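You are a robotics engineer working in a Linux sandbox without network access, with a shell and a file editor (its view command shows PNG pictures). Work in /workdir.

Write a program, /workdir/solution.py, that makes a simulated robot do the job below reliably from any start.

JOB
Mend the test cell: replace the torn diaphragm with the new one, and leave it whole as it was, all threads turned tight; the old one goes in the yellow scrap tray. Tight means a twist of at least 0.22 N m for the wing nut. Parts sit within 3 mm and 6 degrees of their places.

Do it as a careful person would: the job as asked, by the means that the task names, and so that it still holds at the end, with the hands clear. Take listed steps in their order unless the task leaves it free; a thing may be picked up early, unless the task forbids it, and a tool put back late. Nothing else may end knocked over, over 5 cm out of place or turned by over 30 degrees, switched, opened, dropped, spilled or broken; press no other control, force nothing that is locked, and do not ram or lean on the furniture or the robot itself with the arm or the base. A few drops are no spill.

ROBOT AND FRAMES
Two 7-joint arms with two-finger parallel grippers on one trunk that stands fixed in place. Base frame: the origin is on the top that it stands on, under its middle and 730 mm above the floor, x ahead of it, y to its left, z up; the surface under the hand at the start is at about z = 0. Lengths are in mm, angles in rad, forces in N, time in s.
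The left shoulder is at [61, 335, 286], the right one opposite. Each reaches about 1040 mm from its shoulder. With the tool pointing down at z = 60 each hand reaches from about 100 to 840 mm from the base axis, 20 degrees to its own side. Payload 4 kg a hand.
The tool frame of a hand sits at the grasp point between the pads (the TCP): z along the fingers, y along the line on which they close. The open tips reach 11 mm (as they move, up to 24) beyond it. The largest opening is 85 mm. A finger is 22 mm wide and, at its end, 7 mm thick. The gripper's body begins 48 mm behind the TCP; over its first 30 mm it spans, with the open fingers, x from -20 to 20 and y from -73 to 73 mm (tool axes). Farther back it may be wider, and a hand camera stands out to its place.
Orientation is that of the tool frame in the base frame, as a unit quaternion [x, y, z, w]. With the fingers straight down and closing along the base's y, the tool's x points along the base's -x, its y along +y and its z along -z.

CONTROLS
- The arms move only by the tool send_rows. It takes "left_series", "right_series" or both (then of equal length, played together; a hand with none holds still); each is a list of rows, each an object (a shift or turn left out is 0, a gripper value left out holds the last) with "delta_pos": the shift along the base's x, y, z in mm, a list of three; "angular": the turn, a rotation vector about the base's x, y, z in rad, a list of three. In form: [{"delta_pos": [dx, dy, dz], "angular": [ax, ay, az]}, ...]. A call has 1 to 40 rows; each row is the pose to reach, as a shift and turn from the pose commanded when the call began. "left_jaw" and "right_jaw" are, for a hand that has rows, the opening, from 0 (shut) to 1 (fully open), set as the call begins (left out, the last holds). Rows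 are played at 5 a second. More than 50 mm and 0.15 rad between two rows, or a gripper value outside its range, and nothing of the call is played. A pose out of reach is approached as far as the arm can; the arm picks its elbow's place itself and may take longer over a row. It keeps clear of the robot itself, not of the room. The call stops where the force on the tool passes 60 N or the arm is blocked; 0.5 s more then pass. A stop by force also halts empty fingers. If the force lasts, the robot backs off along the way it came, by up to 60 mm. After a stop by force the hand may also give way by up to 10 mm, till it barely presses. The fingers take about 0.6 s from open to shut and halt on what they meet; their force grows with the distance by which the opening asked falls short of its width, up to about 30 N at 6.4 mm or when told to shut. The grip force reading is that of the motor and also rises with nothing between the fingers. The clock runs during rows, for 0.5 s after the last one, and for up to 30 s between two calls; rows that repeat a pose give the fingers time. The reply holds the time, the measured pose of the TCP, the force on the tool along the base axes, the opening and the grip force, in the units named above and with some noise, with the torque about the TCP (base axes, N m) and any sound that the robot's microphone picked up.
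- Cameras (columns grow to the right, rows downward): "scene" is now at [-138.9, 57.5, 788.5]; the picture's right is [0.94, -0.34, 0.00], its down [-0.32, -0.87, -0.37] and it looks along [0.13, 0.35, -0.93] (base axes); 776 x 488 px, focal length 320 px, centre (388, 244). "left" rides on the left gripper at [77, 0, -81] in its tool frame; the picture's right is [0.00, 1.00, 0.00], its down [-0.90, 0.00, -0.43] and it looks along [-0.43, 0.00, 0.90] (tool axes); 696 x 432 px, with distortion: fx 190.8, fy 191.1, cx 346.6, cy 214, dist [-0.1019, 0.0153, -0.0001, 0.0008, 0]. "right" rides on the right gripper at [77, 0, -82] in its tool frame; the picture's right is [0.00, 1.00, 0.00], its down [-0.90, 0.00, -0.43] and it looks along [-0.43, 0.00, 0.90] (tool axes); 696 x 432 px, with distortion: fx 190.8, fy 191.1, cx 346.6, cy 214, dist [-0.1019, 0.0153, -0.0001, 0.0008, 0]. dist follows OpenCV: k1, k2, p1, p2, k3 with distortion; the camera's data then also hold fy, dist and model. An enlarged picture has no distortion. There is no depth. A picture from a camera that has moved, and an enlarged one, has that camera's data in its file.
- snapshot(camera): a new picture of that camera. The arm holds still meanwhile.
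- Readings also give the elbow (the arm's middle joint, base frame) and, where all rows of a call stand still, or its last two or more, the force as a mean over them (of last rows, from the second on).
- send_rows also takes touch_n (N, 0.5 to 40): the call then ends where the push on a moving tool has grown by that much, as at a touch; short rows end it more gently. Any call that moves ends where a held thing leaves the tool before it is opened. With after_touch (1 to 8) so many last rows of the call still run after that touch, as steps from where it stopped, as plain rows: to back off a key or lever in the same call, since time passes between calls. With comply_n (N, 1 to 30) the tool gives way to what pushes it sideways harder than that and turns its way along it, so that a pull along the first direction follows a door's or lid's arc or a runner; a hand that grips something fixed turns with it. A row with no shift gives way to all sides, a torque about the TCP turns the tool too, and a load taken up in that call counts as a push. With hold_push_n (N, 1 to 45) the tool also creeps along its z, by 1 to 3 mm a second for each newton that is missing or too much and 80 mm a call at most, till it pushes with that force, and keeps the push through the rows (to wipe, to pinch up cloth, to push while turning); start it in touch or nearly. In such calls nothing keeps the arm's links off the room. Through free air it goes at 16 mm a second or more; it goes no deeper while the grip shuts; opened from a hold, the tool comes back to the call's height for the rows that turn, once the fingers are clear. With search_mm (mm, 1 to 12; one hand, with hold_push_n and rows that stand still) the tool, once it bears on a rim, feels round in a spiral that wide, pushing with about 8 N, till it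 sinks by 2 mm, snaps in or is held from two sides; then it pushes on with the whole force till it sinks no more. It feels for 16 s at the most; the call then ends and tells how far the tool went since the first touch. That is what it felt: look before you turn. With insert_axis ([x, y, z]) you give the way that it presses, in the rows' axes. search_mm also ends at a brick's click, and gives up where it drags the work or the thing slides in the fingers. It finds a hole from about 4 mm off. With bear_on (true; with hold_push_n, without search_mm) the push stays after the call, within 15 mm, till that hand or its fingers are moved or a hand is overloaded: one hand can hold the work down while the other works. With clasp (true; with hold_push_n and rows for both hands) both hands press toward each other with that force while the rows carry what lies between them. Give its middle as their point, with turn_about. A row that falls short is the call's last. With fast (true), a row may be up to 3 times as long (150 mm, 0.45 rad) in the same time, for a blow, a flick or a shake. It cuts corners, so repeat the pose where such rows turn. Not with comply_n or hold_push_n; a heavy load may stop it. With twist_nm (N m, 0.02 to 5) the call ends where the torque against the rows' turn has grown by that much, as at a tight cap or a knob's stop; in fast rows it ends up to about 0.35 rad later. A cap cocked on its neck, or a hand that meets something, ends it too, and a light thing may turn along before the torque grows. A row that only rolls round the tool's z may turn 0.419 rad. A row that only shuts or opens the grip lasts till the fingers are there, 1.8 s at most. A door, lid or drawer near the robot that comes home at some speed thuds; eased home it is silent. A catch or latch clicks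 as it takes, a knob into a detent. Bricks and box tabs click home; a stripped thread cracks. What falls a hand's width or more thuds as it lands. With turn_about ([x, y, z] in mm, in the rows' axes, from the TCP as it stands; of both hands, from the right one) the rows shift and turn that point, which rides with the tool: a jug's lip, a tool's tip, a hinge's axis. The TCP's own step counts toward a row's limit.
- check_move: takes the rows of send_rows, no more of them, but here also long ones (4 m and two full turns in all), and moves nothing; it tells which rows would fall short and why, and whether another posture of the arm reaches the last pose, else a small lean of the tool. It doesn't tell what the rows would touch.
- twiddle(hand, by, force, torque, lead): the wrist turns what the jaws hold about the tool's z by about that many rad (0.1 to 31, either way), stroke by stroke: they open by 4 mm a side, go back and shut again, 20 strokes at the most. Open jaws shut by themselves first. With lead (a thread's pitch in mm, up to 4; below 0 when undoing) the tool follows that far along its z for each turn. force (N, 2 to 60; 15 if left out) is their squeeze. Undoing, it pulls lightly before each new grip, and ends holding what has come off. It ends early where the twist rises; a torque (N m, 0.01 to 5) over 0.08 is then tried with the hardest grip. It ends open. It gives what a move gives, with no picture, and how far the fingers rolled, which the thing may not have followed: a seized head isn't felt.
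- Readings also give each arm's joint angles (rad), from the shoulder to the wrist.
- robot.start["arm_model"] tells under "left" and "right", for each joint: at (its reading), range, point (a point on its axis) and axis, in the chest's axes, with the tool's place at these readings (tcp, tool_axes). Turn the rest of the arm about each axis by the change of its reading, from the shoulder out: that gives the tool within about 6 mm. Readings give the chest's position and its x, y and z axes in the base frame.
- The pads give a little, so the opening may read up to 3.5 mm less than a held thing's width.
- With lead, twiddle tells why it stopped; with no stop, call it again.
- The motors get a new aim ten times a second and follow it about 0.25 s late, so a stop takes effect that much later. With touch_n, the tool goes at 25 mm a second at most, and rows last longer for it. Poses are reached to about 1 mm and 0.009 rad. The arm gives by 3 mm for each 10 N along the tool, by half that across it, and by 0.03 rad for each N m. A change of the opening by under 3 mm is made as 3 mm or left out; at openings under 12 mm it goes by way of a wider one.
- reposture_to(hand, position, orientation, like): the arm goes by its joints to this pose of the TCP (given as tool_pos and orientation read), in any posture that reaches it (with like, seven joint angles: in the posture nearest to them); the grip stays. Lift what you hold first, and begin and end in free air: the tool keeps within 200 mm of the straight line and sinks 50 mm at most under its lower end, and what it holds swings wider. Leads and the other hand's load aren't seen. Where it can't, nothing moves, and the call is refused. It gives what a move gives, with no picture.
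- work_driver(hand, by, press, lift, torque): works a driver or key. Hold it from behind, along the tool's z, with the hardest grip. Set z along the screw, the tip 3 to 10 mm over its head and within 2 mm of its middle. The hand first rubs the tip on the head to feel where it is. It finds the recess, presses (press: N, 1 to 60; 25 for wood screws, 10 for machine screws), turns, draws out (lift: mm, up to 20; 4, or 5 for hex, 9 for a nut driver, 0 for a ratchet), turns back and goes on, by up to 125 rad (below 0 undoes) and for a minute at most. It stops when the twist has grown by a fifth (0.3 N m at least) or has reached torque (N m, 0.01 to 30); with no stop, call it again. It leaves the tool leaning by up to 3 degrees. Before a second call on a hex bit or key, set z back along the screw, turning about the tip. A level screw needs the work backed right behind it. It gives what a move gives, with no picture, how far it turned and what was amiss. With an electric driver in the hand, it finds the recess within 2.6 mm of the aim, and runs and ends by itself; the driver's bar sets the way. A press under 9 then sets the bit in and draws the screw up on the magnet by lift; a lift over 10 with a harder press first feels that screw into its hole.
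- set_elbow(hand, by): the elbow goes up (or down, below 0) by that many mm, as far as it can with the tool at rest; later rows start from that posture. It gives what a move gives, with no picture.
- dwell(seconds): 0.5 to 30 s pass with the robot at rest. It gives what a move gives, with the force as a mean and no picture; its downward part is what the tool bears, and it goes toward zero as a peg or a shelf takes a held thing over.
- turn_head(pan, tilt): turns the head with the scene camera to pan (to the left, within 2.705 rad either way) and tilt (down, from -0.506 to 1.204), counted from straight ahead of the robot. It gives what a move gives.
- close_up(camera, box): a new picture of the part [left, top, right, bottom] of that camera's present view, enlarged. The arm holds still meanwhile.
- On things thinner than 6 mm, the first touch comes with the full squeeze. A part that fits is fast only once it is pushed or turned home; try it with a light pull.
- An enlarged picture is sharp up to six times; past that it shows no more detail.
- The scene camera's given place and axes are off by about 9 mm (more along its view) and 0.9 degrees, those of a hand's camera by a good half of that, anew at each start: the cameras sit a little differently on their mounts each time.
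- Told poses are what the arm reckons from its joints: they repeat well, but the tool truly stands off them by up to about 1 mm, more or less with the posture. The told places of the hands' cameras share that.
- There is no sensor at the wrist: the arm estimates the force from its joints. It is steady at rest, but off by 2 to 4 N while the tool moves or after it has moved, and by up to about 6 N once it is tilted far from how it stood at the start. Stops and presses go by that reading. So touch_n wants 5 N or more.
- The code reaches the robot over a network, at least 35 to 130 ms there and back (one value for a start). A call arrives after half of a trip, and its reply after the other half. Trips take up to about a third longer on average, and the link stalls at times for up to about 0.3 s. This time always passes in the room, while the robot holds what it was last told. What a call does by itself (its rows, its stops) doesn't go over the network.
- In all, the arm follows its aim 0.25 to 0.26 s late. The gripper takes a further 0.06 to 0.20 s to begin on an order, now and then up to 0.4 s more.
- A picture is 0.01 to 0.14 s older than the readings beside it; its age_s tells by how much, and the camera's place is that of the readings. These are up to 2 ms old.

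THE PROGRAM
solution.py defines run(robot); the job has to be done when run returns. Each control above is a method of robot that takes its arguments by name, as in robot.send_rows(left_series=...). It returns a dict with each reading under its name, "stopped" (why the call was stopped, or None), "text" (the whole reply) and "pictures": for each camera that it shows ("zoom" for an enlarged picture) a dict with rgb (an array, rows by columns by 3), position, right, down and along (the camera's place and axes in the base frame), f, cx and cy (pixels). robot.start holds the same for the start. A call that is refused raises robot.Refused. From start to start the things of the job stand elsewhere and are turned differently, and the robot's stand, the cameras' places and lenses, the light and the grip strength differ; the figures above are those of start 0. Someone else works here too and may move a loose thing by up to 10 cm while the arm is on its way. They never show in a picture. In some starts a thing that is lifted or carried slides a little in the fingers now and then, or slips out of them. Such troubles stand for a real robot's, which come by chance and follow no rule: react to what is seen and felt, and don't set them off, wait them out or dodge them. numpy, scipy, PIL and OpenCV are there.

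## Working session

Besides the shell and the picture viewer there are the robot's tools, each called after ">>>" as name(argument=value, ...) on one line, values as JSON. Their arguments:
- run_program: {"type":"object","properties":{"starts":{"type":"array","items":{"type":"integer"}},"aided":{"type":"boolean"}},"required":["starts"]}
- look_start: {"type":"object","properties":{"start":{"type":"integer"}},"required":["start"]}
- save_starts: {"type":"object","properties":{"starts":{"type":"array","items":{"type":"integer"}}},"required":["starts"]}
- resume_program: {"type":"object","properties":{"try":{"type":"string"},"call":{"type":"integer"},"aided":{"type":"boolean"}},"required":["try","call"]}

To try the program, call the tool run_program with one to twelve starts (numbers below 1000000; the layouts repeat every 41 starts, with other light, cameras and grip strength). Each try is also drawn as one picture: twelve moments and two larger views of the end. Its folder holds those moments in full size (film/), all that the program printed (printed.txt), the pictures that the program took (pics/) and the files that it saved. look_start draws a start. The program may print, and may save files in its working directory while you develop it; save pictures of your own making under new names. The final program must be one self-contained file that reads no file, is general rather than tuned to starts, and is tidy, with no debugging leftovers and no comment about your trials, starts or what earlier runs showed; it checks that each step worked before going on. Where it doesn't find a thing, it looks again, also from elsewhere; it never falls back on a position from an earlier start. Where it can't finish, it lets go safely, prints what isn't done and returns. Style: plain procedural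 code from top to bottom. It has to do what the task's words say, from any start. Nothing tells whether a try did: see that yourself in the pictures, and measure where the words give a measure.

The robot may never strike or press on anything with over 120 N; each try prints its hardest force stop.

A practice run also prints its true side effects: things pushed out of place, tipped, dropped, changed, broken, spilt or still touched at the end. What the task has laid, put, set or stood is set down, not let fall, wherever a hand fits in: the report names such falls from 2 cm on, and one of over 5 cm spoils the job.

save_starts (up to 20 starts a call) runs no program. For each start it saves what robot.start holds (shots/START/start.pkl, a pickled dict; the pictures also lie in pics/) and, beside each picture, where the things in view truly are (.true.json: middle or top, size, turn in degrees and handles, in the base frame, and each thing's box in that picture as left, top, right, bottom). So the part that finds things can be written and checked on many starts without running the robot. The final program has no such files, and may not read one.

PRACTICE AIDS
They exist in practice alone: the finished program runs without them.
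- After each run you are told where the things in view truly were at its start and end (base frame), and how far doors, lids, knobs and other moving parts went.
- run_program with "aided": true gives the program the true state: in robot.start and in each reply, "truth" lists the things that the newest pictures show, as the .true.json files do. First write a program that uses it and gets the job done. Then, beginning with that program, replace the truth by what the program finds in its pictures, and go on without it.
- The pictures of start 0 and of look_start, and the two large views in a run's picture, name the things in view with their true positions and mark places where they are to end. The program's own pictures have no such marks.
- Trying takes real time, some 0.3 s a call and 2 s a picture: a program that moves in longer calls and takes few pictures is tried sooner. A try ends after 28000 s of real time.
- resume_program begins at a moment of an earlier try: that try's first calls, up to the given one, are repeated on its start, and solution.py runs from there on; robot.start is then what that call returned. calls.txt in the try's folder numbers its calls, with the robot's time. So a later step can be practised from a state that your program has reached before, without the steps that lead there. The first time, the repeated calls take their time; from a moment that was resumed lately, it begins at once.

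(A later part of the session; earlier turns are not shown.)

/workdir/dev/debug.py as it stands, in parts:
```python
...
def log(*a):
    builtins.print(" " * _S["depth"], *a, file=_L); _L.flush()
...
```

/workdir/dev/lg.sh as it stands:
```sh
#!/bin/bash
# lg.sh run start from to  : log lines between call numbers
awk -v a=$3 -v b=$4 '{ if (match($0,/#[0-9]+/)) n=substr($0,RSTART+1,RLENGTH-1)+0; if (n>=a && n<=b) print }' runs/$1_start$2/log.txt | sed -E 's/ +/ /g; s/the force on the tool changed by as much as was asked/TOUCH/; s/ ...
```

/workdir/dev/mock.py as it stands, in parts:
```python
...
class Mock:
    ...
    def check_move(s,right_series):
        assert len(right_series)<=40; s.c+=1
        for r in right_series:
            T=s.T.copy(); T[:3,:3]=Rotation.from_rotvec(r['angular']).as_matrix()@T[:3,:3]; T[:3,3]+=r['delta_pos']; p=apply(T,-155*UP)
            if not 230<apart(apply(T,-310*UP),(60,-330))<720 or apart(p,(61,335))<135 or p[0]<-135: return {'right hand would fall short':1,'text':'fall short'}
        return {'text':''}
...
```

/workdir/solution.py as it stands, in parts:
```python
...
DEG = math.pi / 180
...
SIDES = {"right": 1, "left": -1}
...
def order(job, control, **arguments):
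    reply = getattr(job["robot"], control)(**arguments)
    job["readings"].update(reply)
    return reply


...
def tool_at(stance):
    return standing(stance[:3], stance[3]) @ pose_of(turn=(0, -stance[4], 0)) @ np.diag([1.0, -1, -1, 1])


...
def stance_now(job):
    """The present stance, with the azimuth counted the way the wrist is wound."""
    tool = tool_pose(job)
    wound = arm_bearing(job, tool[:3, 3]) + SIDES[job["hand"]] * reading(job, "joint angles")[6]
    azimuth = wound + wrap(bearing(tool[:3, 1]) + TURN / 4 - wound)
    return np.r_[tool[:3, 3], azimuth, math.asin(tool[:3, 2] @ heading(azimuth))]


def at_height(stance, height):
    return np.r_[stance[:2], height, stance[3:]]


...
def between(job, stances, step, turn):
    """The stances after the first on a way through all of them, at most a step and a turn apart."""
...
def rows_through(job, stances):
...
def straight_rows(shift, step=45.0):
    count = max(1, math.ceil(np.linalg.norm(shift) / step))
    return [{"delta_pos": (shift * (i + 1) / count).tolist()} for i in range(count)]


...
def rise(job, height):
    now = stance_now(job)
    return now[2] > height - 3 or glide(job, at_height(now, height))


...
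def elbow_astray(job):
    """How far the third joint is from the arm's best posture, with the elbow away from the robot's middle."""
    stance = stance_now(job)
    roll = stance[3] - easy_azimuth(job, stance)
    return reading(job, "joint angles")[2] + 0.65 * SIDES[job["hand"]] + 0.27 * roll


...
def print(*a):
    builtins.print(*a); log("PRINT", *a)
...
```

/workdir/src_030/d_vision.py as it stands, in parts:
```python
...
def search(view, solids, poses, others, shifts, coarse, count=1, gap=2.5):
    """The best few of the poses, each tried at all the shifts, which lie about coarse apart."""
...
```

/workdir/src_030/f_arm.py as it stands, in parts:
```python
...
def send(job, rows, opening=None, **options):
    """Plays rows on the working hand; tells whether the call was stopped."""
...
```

```bash
cd /workdir; dev/lg.sh 034 111 538 612 260 | grep -v -E "measure_sag|note_grip|> (release|bring|lower|pick)" | head -90; python3 dev/mp.py 034 111 103 107 105; cat dev/mp.py
```

```text
 < plan_taking ['first wing nut'] #538 (([ 96.85, 190.68, 38. , -0.51, 0. ]), ([106.26, 106.9 , 106. , 1.05, -0. ])) checks 2 cpu 0.1
 #539 send10 t894 [ 96.7 190.8 142.6] az-29.5 F [0.9, -1.8, -0.2] Tz -0.13 o 36.5 e610 j3 -0.37 j7 -2.23 
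 < locate ['first wing nut'] #540 0.534 q [0.53, 0.51, 0.3] at [ 97.02 191.01 0. ] err [-0.98 0.01 0. ] yaw -30.8 true -30.0 tilt 0/0.0 cpu 0.9
 #541 send2 t896 [ 96.3 191. 67.5] az-30.4 F [0.0, -1.4, 0.1] Tz 0.01 o 36.5 e583 j3 -0.31 j7 -2.27 
 #542 send2 t897 [ 97.3 190.6 57.9] az-31.3 F [1.3, -1.0, 0.9] Tz 0.05 o 36.5 e577 j3 -0.31 j7 -2.28 {'touch_n': 12} 
 #543 send4 t898 [ 96.9 190.8 37.9] az-30.9 F [-0.1, -0.3, 2.0] Tz 0.02 o 36.5 e568 j3 -0.29 j7 -2.28 {'touch_n': 12} 
 #544 send3 t900 [ 97.1 190.7 38. ] az-30.9 F [0.1, -0.6, 1.4] Tz -0.03 o 0.0 e567 j3 -0.31 j7 -2.29 
 #545 send2 t901 [ 97.1 190.7 38. ] az-30.9 F [-0.1, -0.7, 1.3] Tz -0.03 o 36.0 e567 j3 -0.31 j7 -2.29 
 #546 send3 t903 [ 96.9 190.7 142.8] az-30.9 F [1.1, -2.1, -1.2] Tz -0.06 o 36.0 e613 j3 -0.35 j7 -2.24 
 < pick ['first wing nut', 'on_stud'] #546 False checks 3 cpu 1.0
 #548 send1 t904 [ 97.2 190.6 150.1] az-30.9 F [0.5, -0.7, -1.3] Tz -0.19 o 36.0 e615 j3 -0.35 j7 -2.23 
 #549 send11 t907 [ 65.7 153.1 240.2] az50.9 F [1.0, -0.8, 0.3] Tz -0.26 o 85.2 e639 j3 -0.79 j7 -1.02 
 #550 TRUTH wing nut [42.0, 263.0, 14.0] yaw -33.0 tilt 0
 < strays ['first wing nut'] #550 True [([ 37., 255.]), ([70., 78.])] cpu 0.2
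 < locate ['first wing nut'] #551 0.276 q [0.28, 0.24, 0.24, 0.31, 0.28, 0.31] at [101.8 161.26 -0. ] err [ 59.8 -101.74 -0. ] yaw 46.8 true -33.0 tilt 0/0.0 cpu 8.5
 < locate ['first wing nut'] #552 0.45 q [0.43, 0.45, 0.25, 0.46, 0.37, 0.2] at [ 40.11 262.94 0. ] err [-1.89 -0.06 0. ] yaw 146.6 true -33.0 tilt 0/0.0 cpu 8.6
 < locate ['first wing nut'] #553 0.0 q [0.14, 0.11, 0.14, 0.23, 0.2, 0.21] at [70.39 77.81 0. ] err [ 28.39 -185.19 0. ] yaw 135.0 true -33.0 tilt 0/0.0 cpu 7.3
 < plan_taking ['first wing nut'] #553 False cpu 0.0
 < plan_taking ['first wing nut'] #553 False cpu 0.1
 #555 CHK 36 [ 37.99 143.96 163.99] az135 lean42 right hand would fall short: row 8, 9, 10, 11, 12, 13, 14, 15, 16, 17, 18, 19, 20, 21, 22, 23, 24, 25, 26, 27, 28, 29, 30, 31, 32, 33, 34, 35, 36 (row 8: the arm would meet the robot's body; short by 8.0 mm and 
 #556 CHK 36 [ 34.41 161.63 163.99] az135 lean42 right hand would fall short: row 8, 9, 10, 11, 12, 13, 14, 15, 16, 17, 18, 19, 20, 21, 22, 23, 24, 25, 26, 27, 28, 29, 30, 31, 32, 33, 34, 35, 36 (row 8: the arm would meet the robot's body; short by 7.0 mm and 
 #557 CHK 36 [ 20.22 175.74 163.99] az135 lean42 right hand would fall short: row 8, 9, 10, 11, 12, 13, 14, 15, 16, 17, 18, 19, 20, 21, 22, 23, 24, 25, 26, 27, 28, 29, 30, 31, 32, 33, 34, 35, 36 (row 8: the arm would meet the robot's body; short by 6.0 mm and 
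 #558 CHK 36 [ 20.3 147.45 163.99] az135 lean42 right hand would fall short: row 8, 9, 10, 11, 12, 13, 14, 15, 16, 17, 18, 19, 20, 21, 22, 23, 24, 25, 26, 27, 28, 29, 30, 31, 32, 33, 34, 35, 36 (row 8: the arm would meet the robot's body; short by 8.0 mm and 0
 #559 CHK 36 [ 23.89 129.78 163.99] az135 lean42 right hand would fall short: row 8, 9, 10, 11, 12, 13, 14, 15, 16, 17, 18, 19, 20, 21, 22, 23, 24, 25, 26, 27, 28, 29, 30, 31, 32, 33, 34, 35, 36 (row 8: the arm would meet the robot's body; short by 10.0 mm and
 #560 CHK 36 [ 2.58 165.08 163.99] az135 lean42 right hand would fall short: row 8, 9, 10, 11, 12, 13, 14, 15, 16, 17, 18, 19, 20, 21, 22, 23, 24, 25, 26, 27, 28, 29, 30, 31, 32, 33, 34, 35, 36 (row 8: the arm would meet the robot's body; short by 7.0 mm and 0
 #561 CHK 36 [ 16.64 193.4 163.99] az135 lean42 right hand would fall short: row 8, 9, 10, 11, 12, 13, 14, 15, 16, 17, 18, 19, 20, 21, 22, 23, 24, 25, 26, 27, 28, 29, 30, 31, 32, 33, 34, 35, 36 (row 8: the arm would meet the robot's body; short by 5.0 mm and 0
 #562 CHK 36 [ 30.74 207.58 163.99] az135 lean42 right hand would fall short: row 8, 9, 10, 11, 12, 13, 14, 15, 16, 17, 18, 19, 20, 21, 22, 23, 24, 25, 26, 27, 28, 29, 30, 31, 32, 33, 34, 35, 36 (row 8: the arm would meet the robot's body; short by 3.0 mm and 
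 #563 CHK 36 [ 62.54 218.28 163.99] az135 lean42 right hand would fall short: row 8, 9, 10, 11, 12, 13, 14, 15, 16, 17, 18, 19, 20, 21, 22, 23, 24, 25, 26, 27, 28, 29, 30, 31, 32, 33, 34, 35, 36 (row 8: the arm would meet the robot's body; short by 3.0 mm and 
 #564 CHK 36 [147.23 275.08 163.99] az135 lean42 right hand would fall short: row 8, 9, 10, 11, 12, 13, 14, 15, 16, 17, 18, 19, 20, 21, 22, 23, 24, 25, 26, 27, 28, 29, 30, 31, 32, 33, 34, 35, 36 (row 8: the arm would meet the robot's body; short by 13.0 mm and
 #565 CHK 36 [ 44.85 221.77 163.99] az135 lean42 right hand would fall short: row 8, 9, 10, 11, 12, 13, 14, 15, 16, 17, 18, 19, 20, 21, 22, 23, 24, 25, 26, 27, 28, 29, 30, 31, 32, 33, 34, 35, 36 (row 8: the arm would meet the robot's body; short by 2.0 mm and 
 #566 CHK 36 [ 76.64 232.46 163.99] az135 lean42 right hand would fall short: row 8, 9, 10, 11, 12, 13, 14, 15, 16, 17, 18, 19, 20, 21, 22, 23, 24, 25, 26, 27, 28, 29, 30, 31, 32, 33, 34, 35, 36 (row 8: the arm would meet the robot's body; short by 4.0 mm and 
 #567 CHK 36 [157.7 328.14 163.99] az135 lean42 right hand would fall short: row 8, 9, 10, 11, 12, 13, 14, 15, 16, 17, 18, 19, 20, 21, 22, 23, 24, 25, 26, 27, 28, 29, 30, 31, 32, 33, 34, 35, 36 (row 8: the arm would meet the robot's body; short by 16.0 mm and 
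 #568 CHK 36 [150.72 292.76 163.99] az135 lean42 right hand would fall short: row 8, 9, 10, 11, 12, 13, 14, 15, 16, 17, 18, 19, 20, 21, 22, 23, 24, 25, 26, 27, 28, 29, 30, 31, 32, 33, 34, 35, 36 (row 8: the arm would meet the robot's body; short by 14.0 mm and
 #569 CHK 36 [161.28 310.47 163.99] az135 lean42 right hand would fall short: row 8, 9, 10, 11, 12, 13, 14, 15, 16, 17, 18, 19, 20, 21, 22, 23, 24, 25, 26, 27, 28, 29, 30, 31, 32, 33, 34, 35, 36 (row 8: the arm would meet the robot's body; short by 16.0 mm and
 #570 CHK 40 [249.52 363.74 163.99] az135 lean42 right hand would fall short: row 8, 9, 10, 11, 12, 13, 14, 15, 16, 17, 18, 19, 20, 21, 22, 23, 24, 25, 26, 27, 28, 29, 30, 31, 32, 33, 34, 35, 36, 37, 38, 39, 40 (row 8: the arm would meet the robot's body; shor
 #571 CHK 37 [161.18 345.83 163.99] az135 lean42 right hand would fall short: row 8, 9, 10, 11, 12, 13, 14, 15, 16, 17, 18, 19, 20, 21, 22, 23, 24, 25, 26, 27, 28, 29, 30, 31, 32, 33, 34, 35, 36, 37 (row 8: the arm would meet the robot's body; short by 16.0 mm
 #572 CHK 36 [-142.31 139.94 163.99] az135 lean42 right hand would fall short: row 8, 9, 10, 11, 12, 13, 14, 15, 16, 17, 18, 19, 20, 21, 22, 23, 24, 25, 26, 27, 28, 29, 30, 31, 32, 33, 34, 35, 36 (row 8: the arm would meet the robot's body; short by 17.0 mm an
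 #573 CHK 40 [196.44 381.28 163.99] az135 lean42 right hand would fall short: row 8, 9, 10, 11, 12, 13, 14, 15, 16, 17, 18, 19, 20, 21, 22, 23, 24, 25, 26, 27, 28, 29, 30, 31, 32, 33, 34, 35, 36, 37, 38, 39, 40 (row 8: the arm would meet the robot's body; shor
 #574 CHK 40 [235.34 377.85 163.99] az135 lean42 right hand would fall short: row 8, 9, 10, 11, 12, 13, 14, 15, 16, 17, 18, 19, 20, 21, 22, 23, 24, 25, 26, 27, 28, 29, 30, 31, 32, 33, 34, 35, 36, 37, 38, 39, 40 (row 8: the arm would meet the robot's body; shor
 #575 CHK 36 [129.55 278.56 163.99] az135 lean42 right hand would fall short: row 8, 9, 10, 11, 12, 13, 14, 15, 16, 17, 18, 19, 20, 21, 22, 23, 24, 25, 26, 27, 28, 29, 30, 31, 32, 33, 34, 35, 36 (row 8: the arm would meet the robot's body; short by 11.0 mm and
 < plan_taking ['first wing nut'] #575 False checks 22 cpu 0.5
 > over_cell ['first wing nut'] #575
 #577 send2 t936 [153.7 154.5 238.7] az51.2 F [-0.6, -0.8, 0.3] Tz -0.21 o 85.2 e631 j3 -0.79 j7 -0.84 
 #578 send1 t937 [154.5 155.7 241.7] az43.8 F [0.0, -2.3, -1.3] Tz -0.16 o 85.2 e634 j3 -0.76 j7 -0.96 
 < over_cell ['first wing nut'] #578 False checks 1 cpu 0.0
 < plan_taking ['first wing nut'] #578 False cpu 0.0
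 < plan_taking ['first wing nut'] #578 False cpu 0.1
 #580 CHK 37 [ 37.99 143.96 163.99] az135 lean42 right hand would fall short: row 8, 9, 10, 11, 12, 13, 14, 15, 16, 17, 18, 19, 20, 21, 22, 23, 24, 25, 26, 27, 28, 29, 30, 31, 32, 33, 34, 35, 36, 37 (row 8: the arm would meet the robot's body; short by 11.0 mm
 #581 CHK 37 [ 34.41 161.63 163.99] az135 lean42 right hand would fall short: row 8, 9, 10, 11, 12, 13, 14, 15, 16, 17, 18, 19, 20, 21, 22, 23, 24, 25, 26, 27, 28, 29, 30, 31, 32, 33, 34, 35, 36, 37 (row 8: the arm would meet the robot's body; short by 11.0 mm
 #582 CHK 37 [ 20.22 175.74 163.99] az135 lean42 right hand would fall short: row 8, 9, 10, 11, 12, 13, 14, 15, 16, 17, 18, 19, 20, 21, 22, 23, 24, 25, 26, 27, 28, 29, 30, 31, 32, 33, 34, 35, 36, 37 (row 8: the arm would meet the robot's body; short by 11.0 mm
 #583 CHK 37 [ 20.3 147.45 163.99] az135 lean42 right hand would fall short: row 8, 9, 10, 11, 12, 13, 14, 15, 16, 17, 18, 19, 20, 21, 22, 23, 24, 25, 26, 27, 28, 29, 30, 31, 32, 33, 34, 35, 36, 37 (row 8: the arm would meet the robot's body; short by 11.0 mm 
 #584 CHK 37 [ 23.89 129.78 163.99] az135 lean42 right hand would fall short: row 8, 9, 10, 11, 12, 13, 14, 15, 16, 17, 18, 19, 20, 21, 22, 23, 24, 25, 26, 27, 28, 29, 30, 31, 32, 33, 34, 35, 36, 37 (row 8: the arm would meet the robot's body; short by 11.0 mm
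 #585 CHK 37 [ 2.58 165.08 163.99] az135 lean42 right hand would fall short: row 8, 9, 10, 11, 12, 13, 14, 15, 16, 17, 18, 19, 20, 21, 22, 23, 24, 25, 26, 27, 28, 29, 30, 31, 32, 33, 34, 35, 36, 37 (row 8: the arm would meet the robot's body; short by 11.0 mm 
 #586 CHK 37 [ 16.64 193.4 163.99] az135 lean42 right hand would fall short: row 8, 9, 10, 11, 12, 13, 14, 15, 16, 17, 18, 19, 20, 21, 22, 23, 24, 25, 26, 27, 28, 29, 30, 31, 32, 33, 34, 35, 36, 37 (row 8: the arm would meet the robot's body; short by 11.0 mm 
 #587 CHK 37 [ 30.74 207.58 163.99] az135 lean42 right hand would fall short: row 8, 9, 10, 11, 12, 13, 14, 15, 16, 17, 18, 19, 20, 21, 22, 23, 24, 25, 26, 27, 28, 29, 30, 31, 32, 33, 34, 35, 36, 37 (row 8: the arm would meet the robot's body; short by 11.0 mm
 #588 CHK 37 [ 62.54 218.28 163.99] az135 lean42 right hand would fall short: row 8, 9, 10, 11, 12, 13, 14, 15, 16, 17, 18, 19, 20, 21, 22, 23, 24, 25, 26, 27, 28, 29, 30, 31, 32, 33, 34, 35, 36, 37 (row 8: the arm would meet the robot's body; short by 11.0 mm
 #589 CHK 37 [147.23 275.08 163.99] az135 lean42 right hand would fall short: row 8, 9, 10, 11, 12, 13, 14, 15, 16, 17, 18, 19, 20, 21, 22, 23, 24, 25, 26, 27, 28, 29, 30, 31, 32, 33, 34, 35, 36, 37 (row 8: the arm would meet the robot's body; short by 11.0 mm
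 #590 CHK 37 [ 44.85 221.77 163.99] az135 lean42 right hand would fall short: row 8, 9, 10, 11, 12, 13, 14, 15, 16, 17, 18, 19, 20, 21, 22, 23, 24, 25, 26, 27, 28, 29, 30, 31, 32, 33, 34, 35, 36, 37 (row 8: the arm would meet the robot's body; short by 11.0 mm
 #591 CHK 37 [ 76.64 232.46 163.99] az135 lean42 right hand would fall short: row 8, 9, 10, 11, 12, 13, 14, 15, 16, 17, 18, 19, 20, 21, 22, 23, 24, 25, 26, 27, 28, 29, 30, 31, 32, 33, 34, 35, 36, 37 (row 8: the arm would meet the robot's body; short by 11.0 mm
 #592 CHK 37 [157.7 328.14 163.99] az135 lean42 right hand would fall short: row 8, 9, 10, 11, 12, 13, 14, 15, 16, 17, 18, 19, 20, 21, 22, 23, 24, 25, 26, 27, 28, 29, 30, 31, 32, 33, 34, 35, 36, 37 (row 8: the arm would meet the robot's body; short by 11.0 mm 
 #593 CHK 37 [150.72 292.76 163.99] az135 lean42 right hand would fall short: row 8, 9, 10, 11, 12, 13, 14, 15, 16, 17, 18, 19, 20, 21, 22, 23, 24, 25, 26, 27, 28, 29, 30, 31, 32, 33, 34, 35, 36, 37 (row 8: the arm would meet the robot's body; short by 11.0 mm
 #594 CHK 37 [161.28 310.47 163.99] az135 lean42 right hand would fall short: row 8, 9, 10, 11, 12, 13, 14, 15, 16, 17, 18, 19, 20, 21, 22, 23, 24, 25, 26, 27, 28, 29, 30, 31, 32, 33, 34, 35, 36, 37 (row 8: the arm would meet the robot's body; short by 11.0 mm
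 #595 CHK 33 [249.52 363.74 163.99] az135 lean42 right hand would fall short: row 7, 8, 9, 10, 11, 12, 13, 14, 15, 16, 17, 18, 19, 20, 21, 22, 23, 24, 25, 26, 27, 28, 29, 30, 31, 32, 33 (row 7: the arm would meet the robot's body; short by 11.0 mm and 0.052 ra
 #596 CHK 38 [161.18 345.83 163.99] az135 lean42 right hand would fall short: row 8, 9, 10, 11, 12, 13, 14, 15, 16, 17, 18, 19, 20, 21, 22, 23, 24, 25, 26, 27, 28, 29, 30, 31, 32, 33, 34, 35, 36, 37, 38 (row 8: the arm would meet the robot's body; short by 11.
 #597 CHK 37 [-142.31 139.94 163.99] az135 lean42 right hand would fall short: row 8, 9, 10, 11, 12, 13, 14, 15, 16, 17, 18, 19, 20, 21, 22, 23, 24, 25, 26, 27, 28, 29, 30, 31, 32, 33, 34, 35, 36, 37 (row 8: the arm would meet the robot's body; short by 11.0 m
 #598 CHK 35 [196.44 381.28 163.99] az135 lean42 right hand would fall short: row 7, 8, 9, 10, 11, 12, 13, 14, 15, 16, 17, 18, 19, 20, 21, 22, 23, 24, 25, 26, 27, 28, 29, 30, 31, 32, 33, 34, 35 (row 7: the arm would meet the robot's body; short by 11.0 mm and 
 #599 CHK 35 [235.34 377.85 163.99] az135 lean42 right hand would fall short: row 7, 8, 9, 10, 11, 12, 13, 14, 15, 16, 17, 18, 19, 20, 21, 22, 23, 24, 25, 26, 27, 28, 29, 30, 31, 32, 33, 34, 35 (row 7: the arm would meet the robot's body; short by 11.0 mm and 
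 #600 CHK 37 [129.55 278.56 163.99] az135 lean42 right hand would fall short: row 8, 9, 10, 11, 12, 13, 14, 15, 16, 17, 18, 19, 20, 21, 22, 23, 24, 25, 26, 27, 28, 29, 30, 31, 32, 33, 34, 35, 36, 37 (row 8: the arm would meet the robot's body; short by 11.0 mm
 < plan_taking ['first wing nut'] #600 False checks 22 cpu 0.5
 < plan_taking ['first wing nut'] #600 False cpu 0.0
 < plan_taking ['first wing nut'] #600 False cpu 0.0
 < plan_taking ['first wing nut'] #602 (([105.19, 158.07, 42.47, 2.39, 0.26]), ([ 79.73, 179.97, 42.47, 2.36, 0.26])) checks 2 cpu 0.1
 #603 send13 t945 [105.1 158.4 149.1] az137.1 F [1.0, -1.6, 1.7] Tz -0.01 o 54.0 e563 j3 -1.20 j7 0.34 
 < locate ['first wing nut'] #604 0.0 q [0.16, 0.18, 0.17] at [101.8 161.26 -0. ] err [ 59.8 -101.74 -0. ] yaw 46.8 true -33.0 tilt 0/0.0 cpu 0.7
 #606 send11 t948 [ -7.7 107.9 240.3] az59.8 F [1.8, -1.0, -0.7] Tz -0.09 o 85.2 e655 j3 -0.83 j7 -1.04 
 #607 TRUTH blanking plug [-266.0, -113.0, 12.0] yaw -138.0 tilt 0
 #607 TRUTH square bung [-220.0, -161.0, 9.0] yaw -125.0 tilt 0
 < strays ['first wing nut'] #607 True [([ 43., 252.]), ([-134., -22.])] cpu 0.2
 < locate ['first wing nut'] #608 0.493 q [0.0, 0.0, 0.0, 0.47, 0.49, 0.47] at [130.11 157.45 9.44] err [-83.84 -36.71 -65.64] yaw -134.7 true -164.0 tilt 0/90.3 cpu 7.5
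 < locate ['first wing nut'] #609 0.459 q [0.46, 0.22, 0.19, 0.51, 0.24, 0.22] at [ 40.55 263.32 0. ] err [-1.45 0.32 0. ] yaw -32.7 true -33.0 tilt 0/0.0 cpu 8.4
 < plan_taking ['first wing nut'] #609 False cpu 0.1
 > over_cell ['first wing nut'] #609
 #611 send4 t967 [153.2 154.7 240.5] az60.0 F [0.3, -0.9, 0.4] Tz -0.01 o 85.2 e631 j3 -0.79 j7 -0.70 
 #612 send3 t969 [155.5 155.5 239.3] az43.9 F [-0.4, -0.8, 0.1] Tz -0.14 o 85.2 e636 j3 -0.72 j7 -0.93 
 < over_cell ['first wing nut'] #612 False checks 1 cpu 0.1
 < plan_taking ['first wing nut'] #612 False cpu 0.1
 < plan_taking ['first wing nut'] #612 False cpu 0.0
 < plan_taking ['first wing nut'] #612 False cpu 0.1
[-264.11 -193.84    0.  ] [-264.11  646.16    0.  ] [ 575.89 -193.84    0.  ]
exec(open('/workdir/dev/off.py').read())
def loadjob(d,which=-1,pat='s*'):
    job=pickle.load(open(sorted(glob.glob(d+'/'+pat+'.pkl'))[which],'rb')); job.update(pickle.load(open(d+'/maps.pkl','rb'))); return job
def mapim(job,extra=[],half=330):
    g=job['ground']; im=np.where((g>0)[...,None],np.stack([120+g/2.2,60+0*g,60+0*g],-1),(215,215,215)).astype(np.uint8)
    for n,t in job['things'].items():
        f=footprint(job["places"],t["solids"],t["pose"])>0
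        im[f]={'cell':(60,60,60),'tray':(220,200,0),'cover':(0,120,200),'new diaphragm':(255,0,0)}.get(n,(0,150,0))
    r=np.linalg.norm(job['places']-job['bases']['right'],axis=2)
    for R in (300,500,700,750): im[np.abs(r-R)<1]=(0,0,255)
    im=cv2.resize(im,None,fx=2,fy=2,interpolation=cv2.INTER_NEAREST)
    for p,c in extra: cv2.circle(im,tuple(int(v*2) for v in on_map(job['places'],np.array(p,float)[None])[0]),3,c,-1)
    im=im[420-half:420+half,420-half:420+half]
    return np.ascontiguousarray(im)
if __name__=='__main__':
    ims=[]
    for s in sys.argv[2:]:
        job=loadjob('/workdir/runs/%s_start%s'%(sys.argv[1],s)); im=mapim(job)
        cv2.putText(im,s,(10,30),0,1,(255,255,255),2); ims.append(im)
    print(job['places'][0,0],job['places'][0,-1],job['places'][-1,0])
    sheet(ims,3,0.8)
```

View /workdir/pics/m.png

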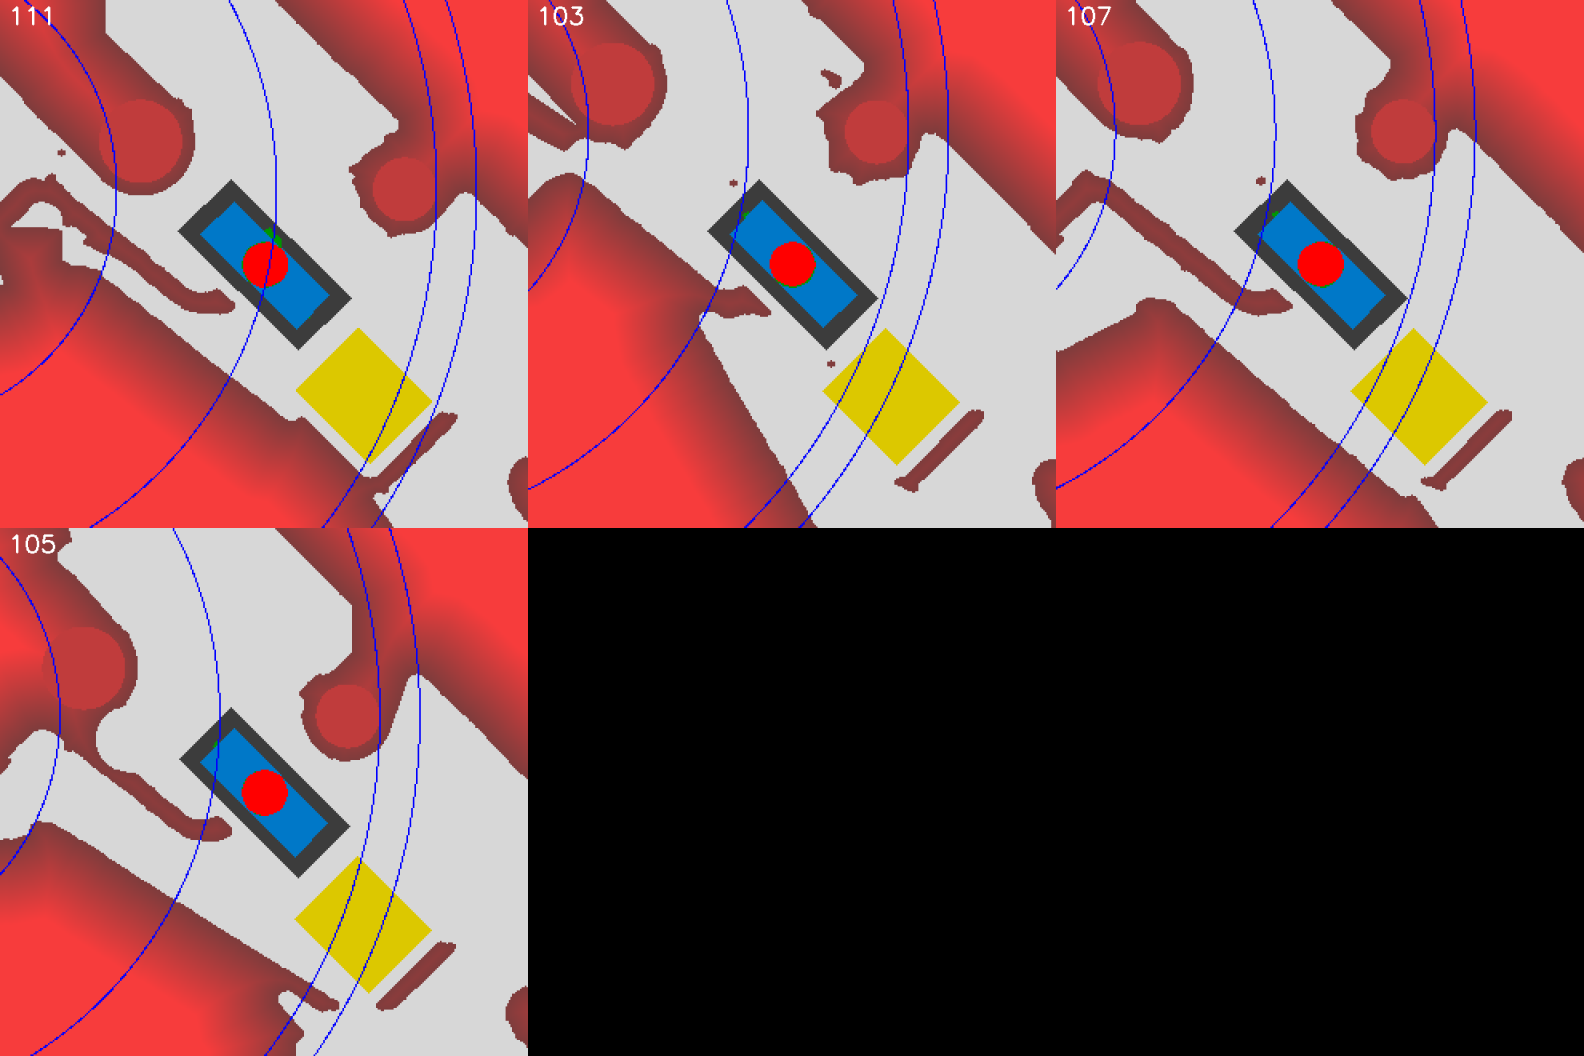

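```bash
cd /workdir; cat > dev/probe1.py <<'PY'


def run(robot):
    start = robot.start
    job = {"robot": robot, "readings": dict(start), "hand": "right", "mount": np.eye(4), "things": {},
           "held": None, "lots": {},
           "bases": {hand: np.array([*start["arm_model"][hand]["point"][0][:2], 0.0]) for hand in SIDES}
           if "arm_model" in start else {"left": np.array([60., 330, 0]), "right": np.array([60., -330, 0])}}
    def show(tag):
        r = job["readings"]
        extra = [l for l in r["text"].split("\n") if "short" in l or "stop" in l or "longer" in l or "elbow" in l and "_elbow" not in l]
        print(tag, "t", r["time"], r["right_tool_pos"], "az %.0f" % (stance_now(job)[3] / DEG), "elbow", r["right_elbow"], r["right_joint angles"], "astray %.2f" % elbow_astray(job), r["right_wrist_force"], extra)
    print(job["bases"], start.get("left_elbow"), start.get("left_tool_pos"), start.get("left_joint angles"))
    show("start")
    for h in (60, 80, 100, 118, 150):
        print(h, robot.check_move(right_series=rows_through(job, [at_height(stance_now(job), h)]))["text"][:400])
    goal = at_height(stance_now(job), 118)
    print(robot.check_move(right_series=rows_through(job, between(job, [stance_now(job), goal], 30, 0.1)))["text"][:400])
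    rise(job, 118); show("rise")
    print(job["readings"]["text"])
    for d in ((30, 0, 0), (0, -30, 0), (0, 0, 30), (20, -20, 0), (0, 0, -20)):
        print(d, robot.check_move(right_series=straight_rows(np.array(d, float)))["text"][:400])
    try:
        order(job, "set_elbow", hand="right", by=150); show("set_elbow")
    except robot.Refused as x: print("refused", x)
    for d in ((30, 0, 0), (0, -30, 0), (0, 0, 30)):
        print(d, robot.check_move(right_series=straight_rows(np.array(d, float)))["text"][:400])
    tool = tool_at(np.r_[226, 226, 240, 40 * DEG, 0])
    try:
        order(job, "reposture_to", hand="right", position=[226., 226., 240.], orientation=Rotation.from_matrix(tool[:3, :3]).as_quat().tolist(), like=[1.6, 0.7, -0.68, 1.1, 0.4, 1.4, -0.9]); show("reposture")
    except robot.Refused as x: print("refused", x)
PY
python3 - <<'PY'
import glob
s="\n\n\n".join(open(f).read().strip("\n") for f in sorted(glob.glob("/workdir/src/[a-z]_*.py")))+"\n"
open('/workdir/solution.py','w').write(s+open('/workdir/dev/probe1.py').read())
PY
python3 - <<'PY'
import pickle,glob
for p in sorted(glob.glob('/workdir/runs/034_start103/s0*.pkl'))[4:9]:
    r=pickle.load(open(p,'rb'))['readings']; print(p[-22:],r['right_tool_pos'],r['right_joint angles'],r['right_elbow'], r['left_elbow'])
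PY
```

```text
t103/s0129_unscrew.pkl [405.9, 242.8, 141.4] [0.918, 1.054, -0.365, 0.703, 0.318, 1.424, 0.415] [286.1, -44.1, 496.0] [124.9, 520.1, 655.9]
art103/s0205_carry.pkl [273.8, 273.7, 147.2] [1.325, 0.929, 0.244, 0.916, -0.199, 1.314, -0.321] [148.0, -4.1, 537.2] [124.9, 520.1, 655.9]
art103/s0216_carry.pkl [87.3, 186.6, 142.7] [1.662, 0.651, 0.248, 1.499, -0.18, 1.018, -0.585] [41.9, -73.9, 618.9] [124.9, 520.1, 655.9]
art103/s0241_carry.pkl [-85.8, 155.5, 136.7] [1.443, 0.754, -0.723, 1.532, 0.546, 1.061, -1.25] [102.9, -48.0, 596.1] [125.8, 520.0, 656.1]
art103/s0262_carry.pkl [154.7, 253.5, 117.0] [1.22, 0.873, -0.387, 1.196, 0.321, 1.133, -1.876] [175.9, -31.1, 558.2] [126.1, 520.1, 656.2]
```

>>> resume_program(try="033_start103", call=288)

```text
start 103: the program ran to its end; ended at 533 s after 17 calls; force stops 0; side effects: none; picture: runs/035_start103/film.png
truly, at the start (base frame, mm): new diaphragm middle [133.0, 71.0, 10.0], turned -174.0 degrees; clamp ring middle [226.0, 226.0, 46.0], turned -135.0 degrees; cell cover middle [226.0, 226.0, 72.0], turned -135.0 degrees; wing nut middle [274.0, 274.0, 75.0], turned -135.0 degrees; wing nut middle [178.0, 178.0, 75.0], turned -135.0 degrees; yellow scrap tray top [392.0, 350.0, 4.0], turned -135.0 degrees; leaflet middle [493.0, 99.0, 133.0], turned -150.0 degrees; scrap tray middle [392.0, 350.0, 14.0], turned -135.0 degrees; air hose middle [459.0, 657.0, 3.0]; air hose middle [530.0, 587.0, 3.0]
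truly, at the end (base frame, mm): new diaphragm middle [133.0, 71.0, 10.0], turned -174.0 degrees; clamp ring middle [226.0, 226.0, 46.0], turned -135.0 degrees; piston middle [226.0, 226.0, 53.0], turned -135.0 degrees; spring middle [107.0, 220.0, 15.0], turned -180.0 degrees; spring cap middle [8.0, 192.0, 8.0], turned -150.0 degrees; cell cover middle [206.0, 332.0, 19.0], turned -135.0 degrees; wing nut middle [110.0, 138.0, 14.0], turned -135.0 degrees; wing nut middle [59.0, 180.0, 14.0], turned 45.0 degrees; torn diaphragm middle [226.0, 226.0, 46.0], turned -135.0 degrees; yellow scrap tray top [392.0, 350.0, 4.0], turned -135.0 degrees; scrap tray middle [392.0, 350.0, 14.0], turned -135.0 degrees; leaflet middle [499.0, 94.0, 133.0], turned -149.0 degrees
 in reach
150 right hand would fall short: row 1 (row 1: the arm would meet the other arm; short by 39.0 mm and 0.0 rad; no clear posture reaches the last pose from here; it does with the tool turned by [0.262, 0.0, 0.0] rad about the base axes)
every row is in reach
rise t 525.9 [104.6, 218.5, 118.2] az 0 elbow [295.1, 18.9, 278.1] [1.014, 1.604, -2.068, 1.372, 1.721, 2.053, -2.339] astray -1.65 [0.7, 0.6, -0.4] []
time: 525.9
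left_tool_pos: [103.8, 828.2, 400.1]
left_orientation: [-0.464, 0.886, -0.002, -0.001]
left_wrist_force: [0.7, -0.2, -0.2]
left_ft_torque: [0.09, 0.14, 0.0]
left_opening: 85.3
left_grasp_force: 0.1
left_joint angles: [-1.204, 0.492, 0.559, 0.96, -0.257, 1.754, -2.443]
left_elbow: [126.0, 520.3, 655.0]
right_tool_pos: [104.6, 218.5, 118.2]
right_orientation: [1.0, 0.001, 0.003, -0.001]
right_wrist_force: [0.7, 0.6, -0.4]
right_ft_torque: [-0.25, 0.26, -0.15]
right_opening: 49.7
right_grasp_force: 0.1
right_joint angles: [1.014, 1.604, -2.068, 1.372, 1.721, 2.053, -2.339]
right_elbow: [295.1, 18.9, 278.1]
right joints allow a turn about the tool's z of: [0.698, 0.0]
the right upper arm leant on something, up to 7 N
chest position: [0.1, -0.2, 285.8]
chest axes: [[1.0, 0.0, 0.0], [0.0, 1.0, 0.0], [0.0, 0.0, 1.0]]
head pan, tilt: [0.38, 1.117]
(30, 0, 0) every row is in reach
(0, -30, 0) every row is in reach
(0, 0, 30) right hand would fall short: row 1 (row 1: the arm would meet the other arm; short by 30.0 mm and 0.0 rad; no clear posture reaches the last pose from here; it does with the tool turned by [0.262, 0.0, 0.0] rad about the base axes)
(20, -20, 0) every row is in reach
(0, 0, -20) right hand would fall short: row 1 (row 1: the arm would meet the robot's body; short by 20.0 mm and 0.0 rad; no clear posture reaches the last pose from here; it does with the tool turned by [0.262, 0.0, 0.0] rad about the base axes)
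set_elbow t 527.1 [105.3, 218.4, 117.7] az -0 elbow [295.1, 19.1, 277.1] [1.012, 1.604, -2.066, 1.367, 1.717, 2.051, -2.334] astray -1.65 [0.7, 0.8, -0.4] []
(30, 0, 0) every row is in reach
(0, -30, 0) every row is in reach
(0, 0, 30) right hand would fall short: row 1 (row 1: the arm would meet the other arm; short by 30.0 mm and 0.0 rad; no clear posture reaches the last pose from here; it does with the tool turned by [0.262, 0.0, 0.0] rad about the base axes)
reposture t 532.8 [226.1, 225.9, 240.2] az 40 elbow [182.1, -81.0, 602.1] [1.136, 0.724, -0.309, 1.045, 0.208, 1.4, -0.714] astray 0.35 [-2.2, 0.2, 0.0] []
```

```bash
cd /workdir; cat > dev/col.py <<'PY'
import glob,re,numpy as np,cv2,math
pat=re.compile(r'#(\d+) send(\d+) t(\d+) \[\s*([-\d.]+)\s+([-\d.]+)\s+([-\d.]+)\s*\] az([-\d.]+) .* e(\d+) j3 ([-\d.]+) j7 ([-\d.]+)(.*)')
rows=[]
for f in sorted(glob.glob('runs/02[4-9]_*/log.txt')+glob.glob('runs/03*/log.txt')):
    last=None
    for l in open(f):
        m=pat.search(l)
        if not m:
            if 'repo' in l or 'set_' in l: last=None
            continue
        n,k,t,x,y,z,az,e,j3,j7=map(float,m.groups()[:10])
        if last and n>45:
            rows.append((x,y,z,az,e,j3,last[0],last[1],last[2],last[3],last[4],last[5],'leant' in l,'SHORT' in l,f[5:-8],n))
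        last=(x,y,z,az,e,j3)
A=np.array([r[:14] for r in rows],float)
d=np.hypot(A[:,0]-60,A[:,1]-330); vert=(np.hypot(A[:,0]-A[:,6],A[:,1]-A[:,7])<6)&(abs(A[:,3]-A[:,9])<3)&(A[:,2]-A[:,8]>30)
dj=A[:,5]-A[:,11]
print(len(rows), vert.sum())
sel=np.flatnonzero(vert&(d<150))
out=sorted([(round(d[i]),round(math.degrees(math.atan2(A[i,1]-330,A[i,0]-60))),A[i,2],A[i,3],round(dj[i],2),A[i,4]-A[i,10],rows[i][14],rows[i][15]) for i in sel])
print(len(out))
for o in out:
    if abs(o[4])>0.14 or o[0]<128: print(o)
print('leant',[(r[14],r[15],r[:6]) for r in rows if r[12]])
print('big', [(rows[i][14],rows[i][15],rows[i][:6],round(dj[i],2),round(d[i])) for i in np.flatnonzero(vert&(abs(dj)>0.3))])
low=np.flatnonzero(A[:,4]<430); print('low elbow',len(low)); 
seen=set()
for i in low:
    if rows[i][14] not in seen: seen.add(rows[i][14]); print(rows[i][14],rows[i][15],rows[i][:6],round(d[i]))
PY
python3 dev/col.py | cut -c1-900 | head -130
```

```text
39933 3092
495
(89, -91, np.float64(129.2), np.float64(-75.2), np.float64(0.04), np.float64(47.0), '034_start103', 448.0)
(93, -55, np.float64(128.0), np.float64(-75.0), np.float64(0.0), np.float64(49.0), '027_start34', 487.0)
(102, -122, np.float64(120.4), np.float64(-60.3), np.float64(0.03), np.float64(42.0), '030_start82', 401.0)
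(102, -121, np.float64(120.6), np.float64(-59.8), np.float64(0.03), np.float64(43.0), '024_start0', 399.0)
(102, -121, np.float64(121.2), np.float64(-60.2), np.float64(-0.01), np.float64(42.0), '028_start41', 379.0)
(104, -93, np.float64(121.5), np.float64(-60.1), np.float64(-0.04), np.float64(38.0), '028_start54', 461.0)
(114, -97, np.float64(116.4), np.float64(-60.0), np.float64(-0.01), np.float64(40.0), '028_start34', 386.0)
(115, -98, np.float64(117.4), np.float64(-60.6), np.float64(-0.04), np.float64(41.0), '031_start75', 392.0)
(115, -97, np.float64(117.3), np.float64(-59.5), np.float64(-0.04), np.float64(39.0), '027_start34', 386.0)
(116, -98, np.float64(117.1), np.float64(150.3), np.float64(-0.11), np.float64(35.0), '027_start38', 365.0)
(117, -88, np.float64(113.7), np.float64(-30.1), np.float64(-0.05), np.float64(36.0), '034_start112', 355.0)
(117, -87, np.float64(112.2), np.float64(-30.0), np.float64(-0.05), np.float64(37.0), '031_start71', 352.0)
(117, -87, np.float64(116.1), np.float64(-14.8), np.float64(-0.05), np.float64(40.0), '028_start30', 357.0)
(119, -103, np.float64(116.9), np.float64(15.0), np.float64(-0.07), np.float64(37.0), '028_start46', 364.0)
(120, -47, np.float64(116.9), np.float64(-14.8), np.float64(-0.02), np.float64(40.0), '031_start70', 254.0)
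(120, -47, np.float64(117.3), np.float64(-15.1), np.float64(-0.05), np.float64(36.0), '034_start106', 441.0)
(121, -111, np.float64(117.9), np.float64(-45.3), np.float64(-0.04), np.float64(39.0), '028_start40', 456.0)
(121, -111, np.float64(118.3), np.float64(-60.5), np.float64(0.0), np.float64(41.0), '028_start40', 269.0)
(121, -100, np.float64(112.1), np.float64(14.7), np.float64(-0.03), np.float64(38.0), '029_start45', 380.0)
(121, -52, np.float64(115.9), np.float64(-30.1), np.float64(-0.04), np.float64(37.0), '029_start44', 434.0)
(121, -48, np.float64(116.6), np.float64(-14.9), np.float64(-0.01), np.float64(38.0), '031_start70', 435.0)
(121, -47, np.float64(118.0), np.float64(-15.4), np.float64(-0.02), np.float64(40.0), '034_start106', 261.0)
(121, -43, np.float64(116.8), np.float64(-14.9), np.float64(-0.02), np.float64(41.0), '027_start34', 258.0)
(121, -43, np.float64(149.5), np.float64(-14.9), np.float64(0.0), np.float64(12.0), '027_start34', 466.0)
(121, -39, np.float64(117.7), np.float64(-15.3), np.float64(-0.05), np.float64(38.0), '034_start103', 469.0)
(121, -10, np.float64(117.3), np.float64(0.0), np.float64(-0.01), np.float64(37.0), '031_start74', 465.0)
(122, -56, np.float64(116.4), np.float64(-30.0), np.float64(-0.04), np.float64(37.0), '028_start34', 512.0)
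(122, -53, np.float64(118.8), np.float64(-29.7), np.float64(-0.02), np.float64(40.0), '029_start44', 253.0)
(122, -39, np.float64(117.0), np.float64(-14.8), np.float64(-0.02), np.float64(38.0), '034_start103', 261.0)
(122, -10, np.float64(117.8), np.float64(0.3), np.float64(-0.01), np.float64(38.0), '031_start74', 261.0)
(123, -73, np.float64(117.8), np.float64(-14.9), np.float64(-0.01), np.float64(37.0), '024_start18', 476.0)
(123, -57, np.float64(116.6), np.float64(-30.0), np.float64(-0.02), np.float64(39.0), '028_start34', 258.0)
(124, -56, np.float64(117.2), np.float64(-15.4), np.float64(-0.03), np.float64(40.0), '024_start3', 293.0)
(124, 5, np.float64(137.2), np.float64(44.7), np.float64(0.0), np.float64(35.0), '034_start114', 467.0)
(125, -56, np.float64(116.0), np.float64(-15.1), np.float64(-0.01), np.float64(39.0), '024_start3', 471.0)
(125, -24, np.float64(117.9), np.float64(-15.2), np.float64(-0.04), np.float64(35.0), '030_start63', 444.0)
(125, -24, np.float64(118.4), np.float64(-14.9), np.float64(-0.01), np.float64(40.0), '030_start63', 259.0)
(125, -10, np.float64(136.4), np.float64(44.8), np.float64(-0.01), np.float64(39.0), '024_start20', 274.0)
(125, -10, np.float64(138.2), np.float64(30.7), np.float64(-0.01), np.float64(40.0), '024_start20', 305.0)
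(125, 5, np.float64(138.1), np.float64(60.1), np.float64(0.0), np.float64(38.0), '034_start114', 240.0)
(126, -11, np.float64(137.5), np.float64(30.3), np.float64(-0.04), np.float64(37.0), '024_start20', 296.0)
(146, 2, np.float64(137.1), np.float64(-44.7), np.float64(-1.05), np.float64(-52.0), '031_start70', 467.0)
(147, -129, np.float64(142.7), np.float64(-45.0), np.float64(-0.24), np.float64(61.0), '026_start36', 621.0)
leant [('026_start36', 624.0, (188.9, 260.9, 142.9, 17.3, 354.0, -0.79))]
big [('028_start48', 343.0, (336.3, -478.5, 121.8, -60.5, 695.0, -0.22), np.float64(-0.4), 854), ('028_start57', 348.0, (336.2, -476.9, 119.6, -59.8, 694.0, -0.17), np.float64(-0.36), 853), ('030_start80', 347.0, (336.9, -476.5, 121.0, -59.9, 694.0, -0.26), np.float64(-0.41), 853), ('031_start70', 467.0, (205.4, 335.5, 137.1, -44.7, 386.0, -1.56), np.float64(-1.05), 146)]
low elbow 317
024_start14 236.0 (212.8, 339.8, 44.6, 45.1, 428.0, -0.61) 153
024_start17 254.0 (214.4, 350.1, 48.6, 30.2, 422.0, -0.54) 156
024_start18 324.0 (200.9, 338.3, 26.2, 44.9, 428.0, -0.54) 141
024_start19 235.0 (212.2, 339.1, 46.0, 44.9, 426.0, -0.62) 152
024_start21 235.0 (211.5, 340.7, 46.0, 44.8, 429.0, -0.61) 152
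024_start22 344.0 (389.3, 334.3, 36.2, 60.2, 424.0, -0.23) 329
024_start24 344.0 (381.4, 338.3, 35.7, 60.2, 418.0, -0.4) 322
024_start25 235.0 (213.7, 340.7, 46.9, 44.0, 428.0, -0.62) 154
024_start36 395.0 (354.0, 383.5, 37.0, 45.0, 418.0, -0.26) 299
026_start36 533.0 (-108.8, 195.5, 67.1, 59.7, 411.0, -1.35) 216
027_start17 254.0 (216.1, 350.4, 48.8, 30.3, 422.0, -0.49) 157
027_start27 343.0 (281.4, 331.1, 68.2, 32.8, 426.0, -0.49) 221
027_start28 258.0 (415.8, 249.8, 50.3, 90.2, 425.0, -0.75) 365
027_start30 275.0 (395.6, 219.3, 41.5, 150.1, 429.0, -0.96) 353
027_start31 232.0 (191.2, 346.4, 61.8, 60.1, 429.0, -0.65) 132
027_start32 340.0 (371.9, 330.4, 69.3, 30.1, 427.0, -0.47) 312
027_start33 233.0 (212.3, 339.9, 52.1, 45.0, 429.0, -0.6) 153
027_start34 234.0 (212.6, 340.4, 51.6, 45.0, 425.0, -0.63) 153
027_start37 266.0 (255.5, 340.6, 57.0, -15.1, 428.0, -0.34) 196
027_start38 280.0 (214.7, 350.4, 42.1, -15.2, 424.0, -0.35) 156
028_start34 234.0 (211.8, 339.6, 51.2, 45.0, 427.0, -0.64) 152
028_start40 352.0 (320.7, 349.6, 36.4, 29.9, 423.0, -0.42) 261
028_start43 253.0 (188.3, 352.8, 50.4, 29.9, 426.0, -0.54) 130
028_start46 345.0 (388.4, 333.4, 35.8, 60.0, 427.0, -0.19) 328
028_start50 345.0 (388.9, 334.2, 36.9, 60.0, 428.0, -0.22) 329
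028_start52 234.0 (190.3, 347.1, 51.4, 59.7, 426.0, -0.63) 131
028_start54 235.0 (211.1, 339.1, 45.6, 45.1, 428.0, -0.6) 151
028_start77 368.0 (344.2, 266.6, 47.4, 60.1, 427.0, -0.59) 291
029_start42 359.0 (388.4, 333.4, 35.4, 60.0, 426.0, -0.26) 328
029_start43 351.0 (388.8, 335.4, 36.1, 60.1, 427.0, -0.19) 329
029_start49 344.0 (387.9, 332.9, 37.7, 59.8, 424.0, -0.3) 328
029_start53 345.0 (314.7, 320.0, 35.1, 0.1, 421.0, -0.41) 255
029_start54 344.0 (387.6, 332.0, 69.7, 59.9, 424.0, -0.6) 328
029_start55 343.0 (388.5, 334.4, 36.4, 60.0, 428.0, -0.09) 329
029_start56 344.0 (388.2, 333.3, 36.6, 60.0, 428.0, -0.21) 328
029_start58 345.0 (314.4, 320.9, 34.5, 0.0, 421.0, -0.36) 255
030_start59 346.0 (319.6, 358.1, 70.3, 45.0, 426.0, -0.52) 261
030_start60 234.0 (192.2, 347.1, 59.5, 59.8, 426.0, -0.67) 133
030_start62 344.0 (388.8, 333.3, 35.9, 60.2, 425.0, -0.22) 329
030_start63 317.0 (206.2, 331.9, 39.3, 74.8, 429.0, -0.7) 146
030_start64 344.0 (313.9, 320.0, 35.1, 0.1, 421.0, -0.35) 254
030_start65 345.0 (381.6, 340.0, 36.0, 59.8, 422.0, -0.2) 322
030_start66 360.0 (389.4, 334.6, 36.8, 59.6, 425.0, -0.18) 329
030_start69 351.0 (381.6, 338.0, 36.5, 60.2, 422.0, -0.3) 322
031_start68 345.0 (280.6, 330.7, 69.1, 32.6, 427.0, -0.49) 221
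031_start70 467.0 (205.4, 335.5, 137.1, -44.7, 386.0, -1.56) 146
031_start72 345.0 (382.1, 339.4, 36.7, 59.7, 425.0, -0.21) 322
031_start73 238.0 (211.0, 339.0, 38.9, 44.5, 427.0, -0.59) 151
031_start74 346.0 (381.7, 339.5, 36.4, 59.5, 428.0, -0.19) 322
031_start75 237.0 (211.0, 340.5, 44.5, 44.9, 423.0, -0.62) 151
031_start76 372.0 (353.3, 382.2, 72.7, 45.0, 423.0, -0.48) 298
031_start81 259.0 (215.8, 350.0, 48.4, 15.1, 423.0, -0.43) 157
031_start83 342.0 (372.3, 330.7, 66.0, 29.7, 429.0, -0.5) 312
034_start103 346.0 (381.1, 337.2, 35.9, 45.0, 427.0, 0.06) 321
034_start105 346.0 (315.2, 320.9, 34.8, 0.2, 421.0, -0.37) 255
034_start106 342.0 (388.1, 332.6, 69.9, 59.9, 424.0, -0.57) 328
034_start107 344.0 (388.7, 334.4, 36.0, 59.9, 422.0, -0.24) 329
034_start110 243.0 (191.0, 345.9, 52.3, 60.3, 428.0, -0.64) 132
034_start111 252.0 (258.7, 333.7, 29.8, -29.8, 429.0, -0.3) 199
034_start113 237.0 (212.2, 339.0, 45.5, 44.9, 429.0, -0.6) 152
034_start114 238.0 (184.7, 340.9, 39.4, 59.6, 426.0, -0.65) 125
034_start115 345.0 (383.2, 339.0, 36.1, 60.1, 425.0, -0.27) 323
034_start95 277.0 (211.8, 346.5, 55.5, 44.8, 424.0, -0.58) 153
```

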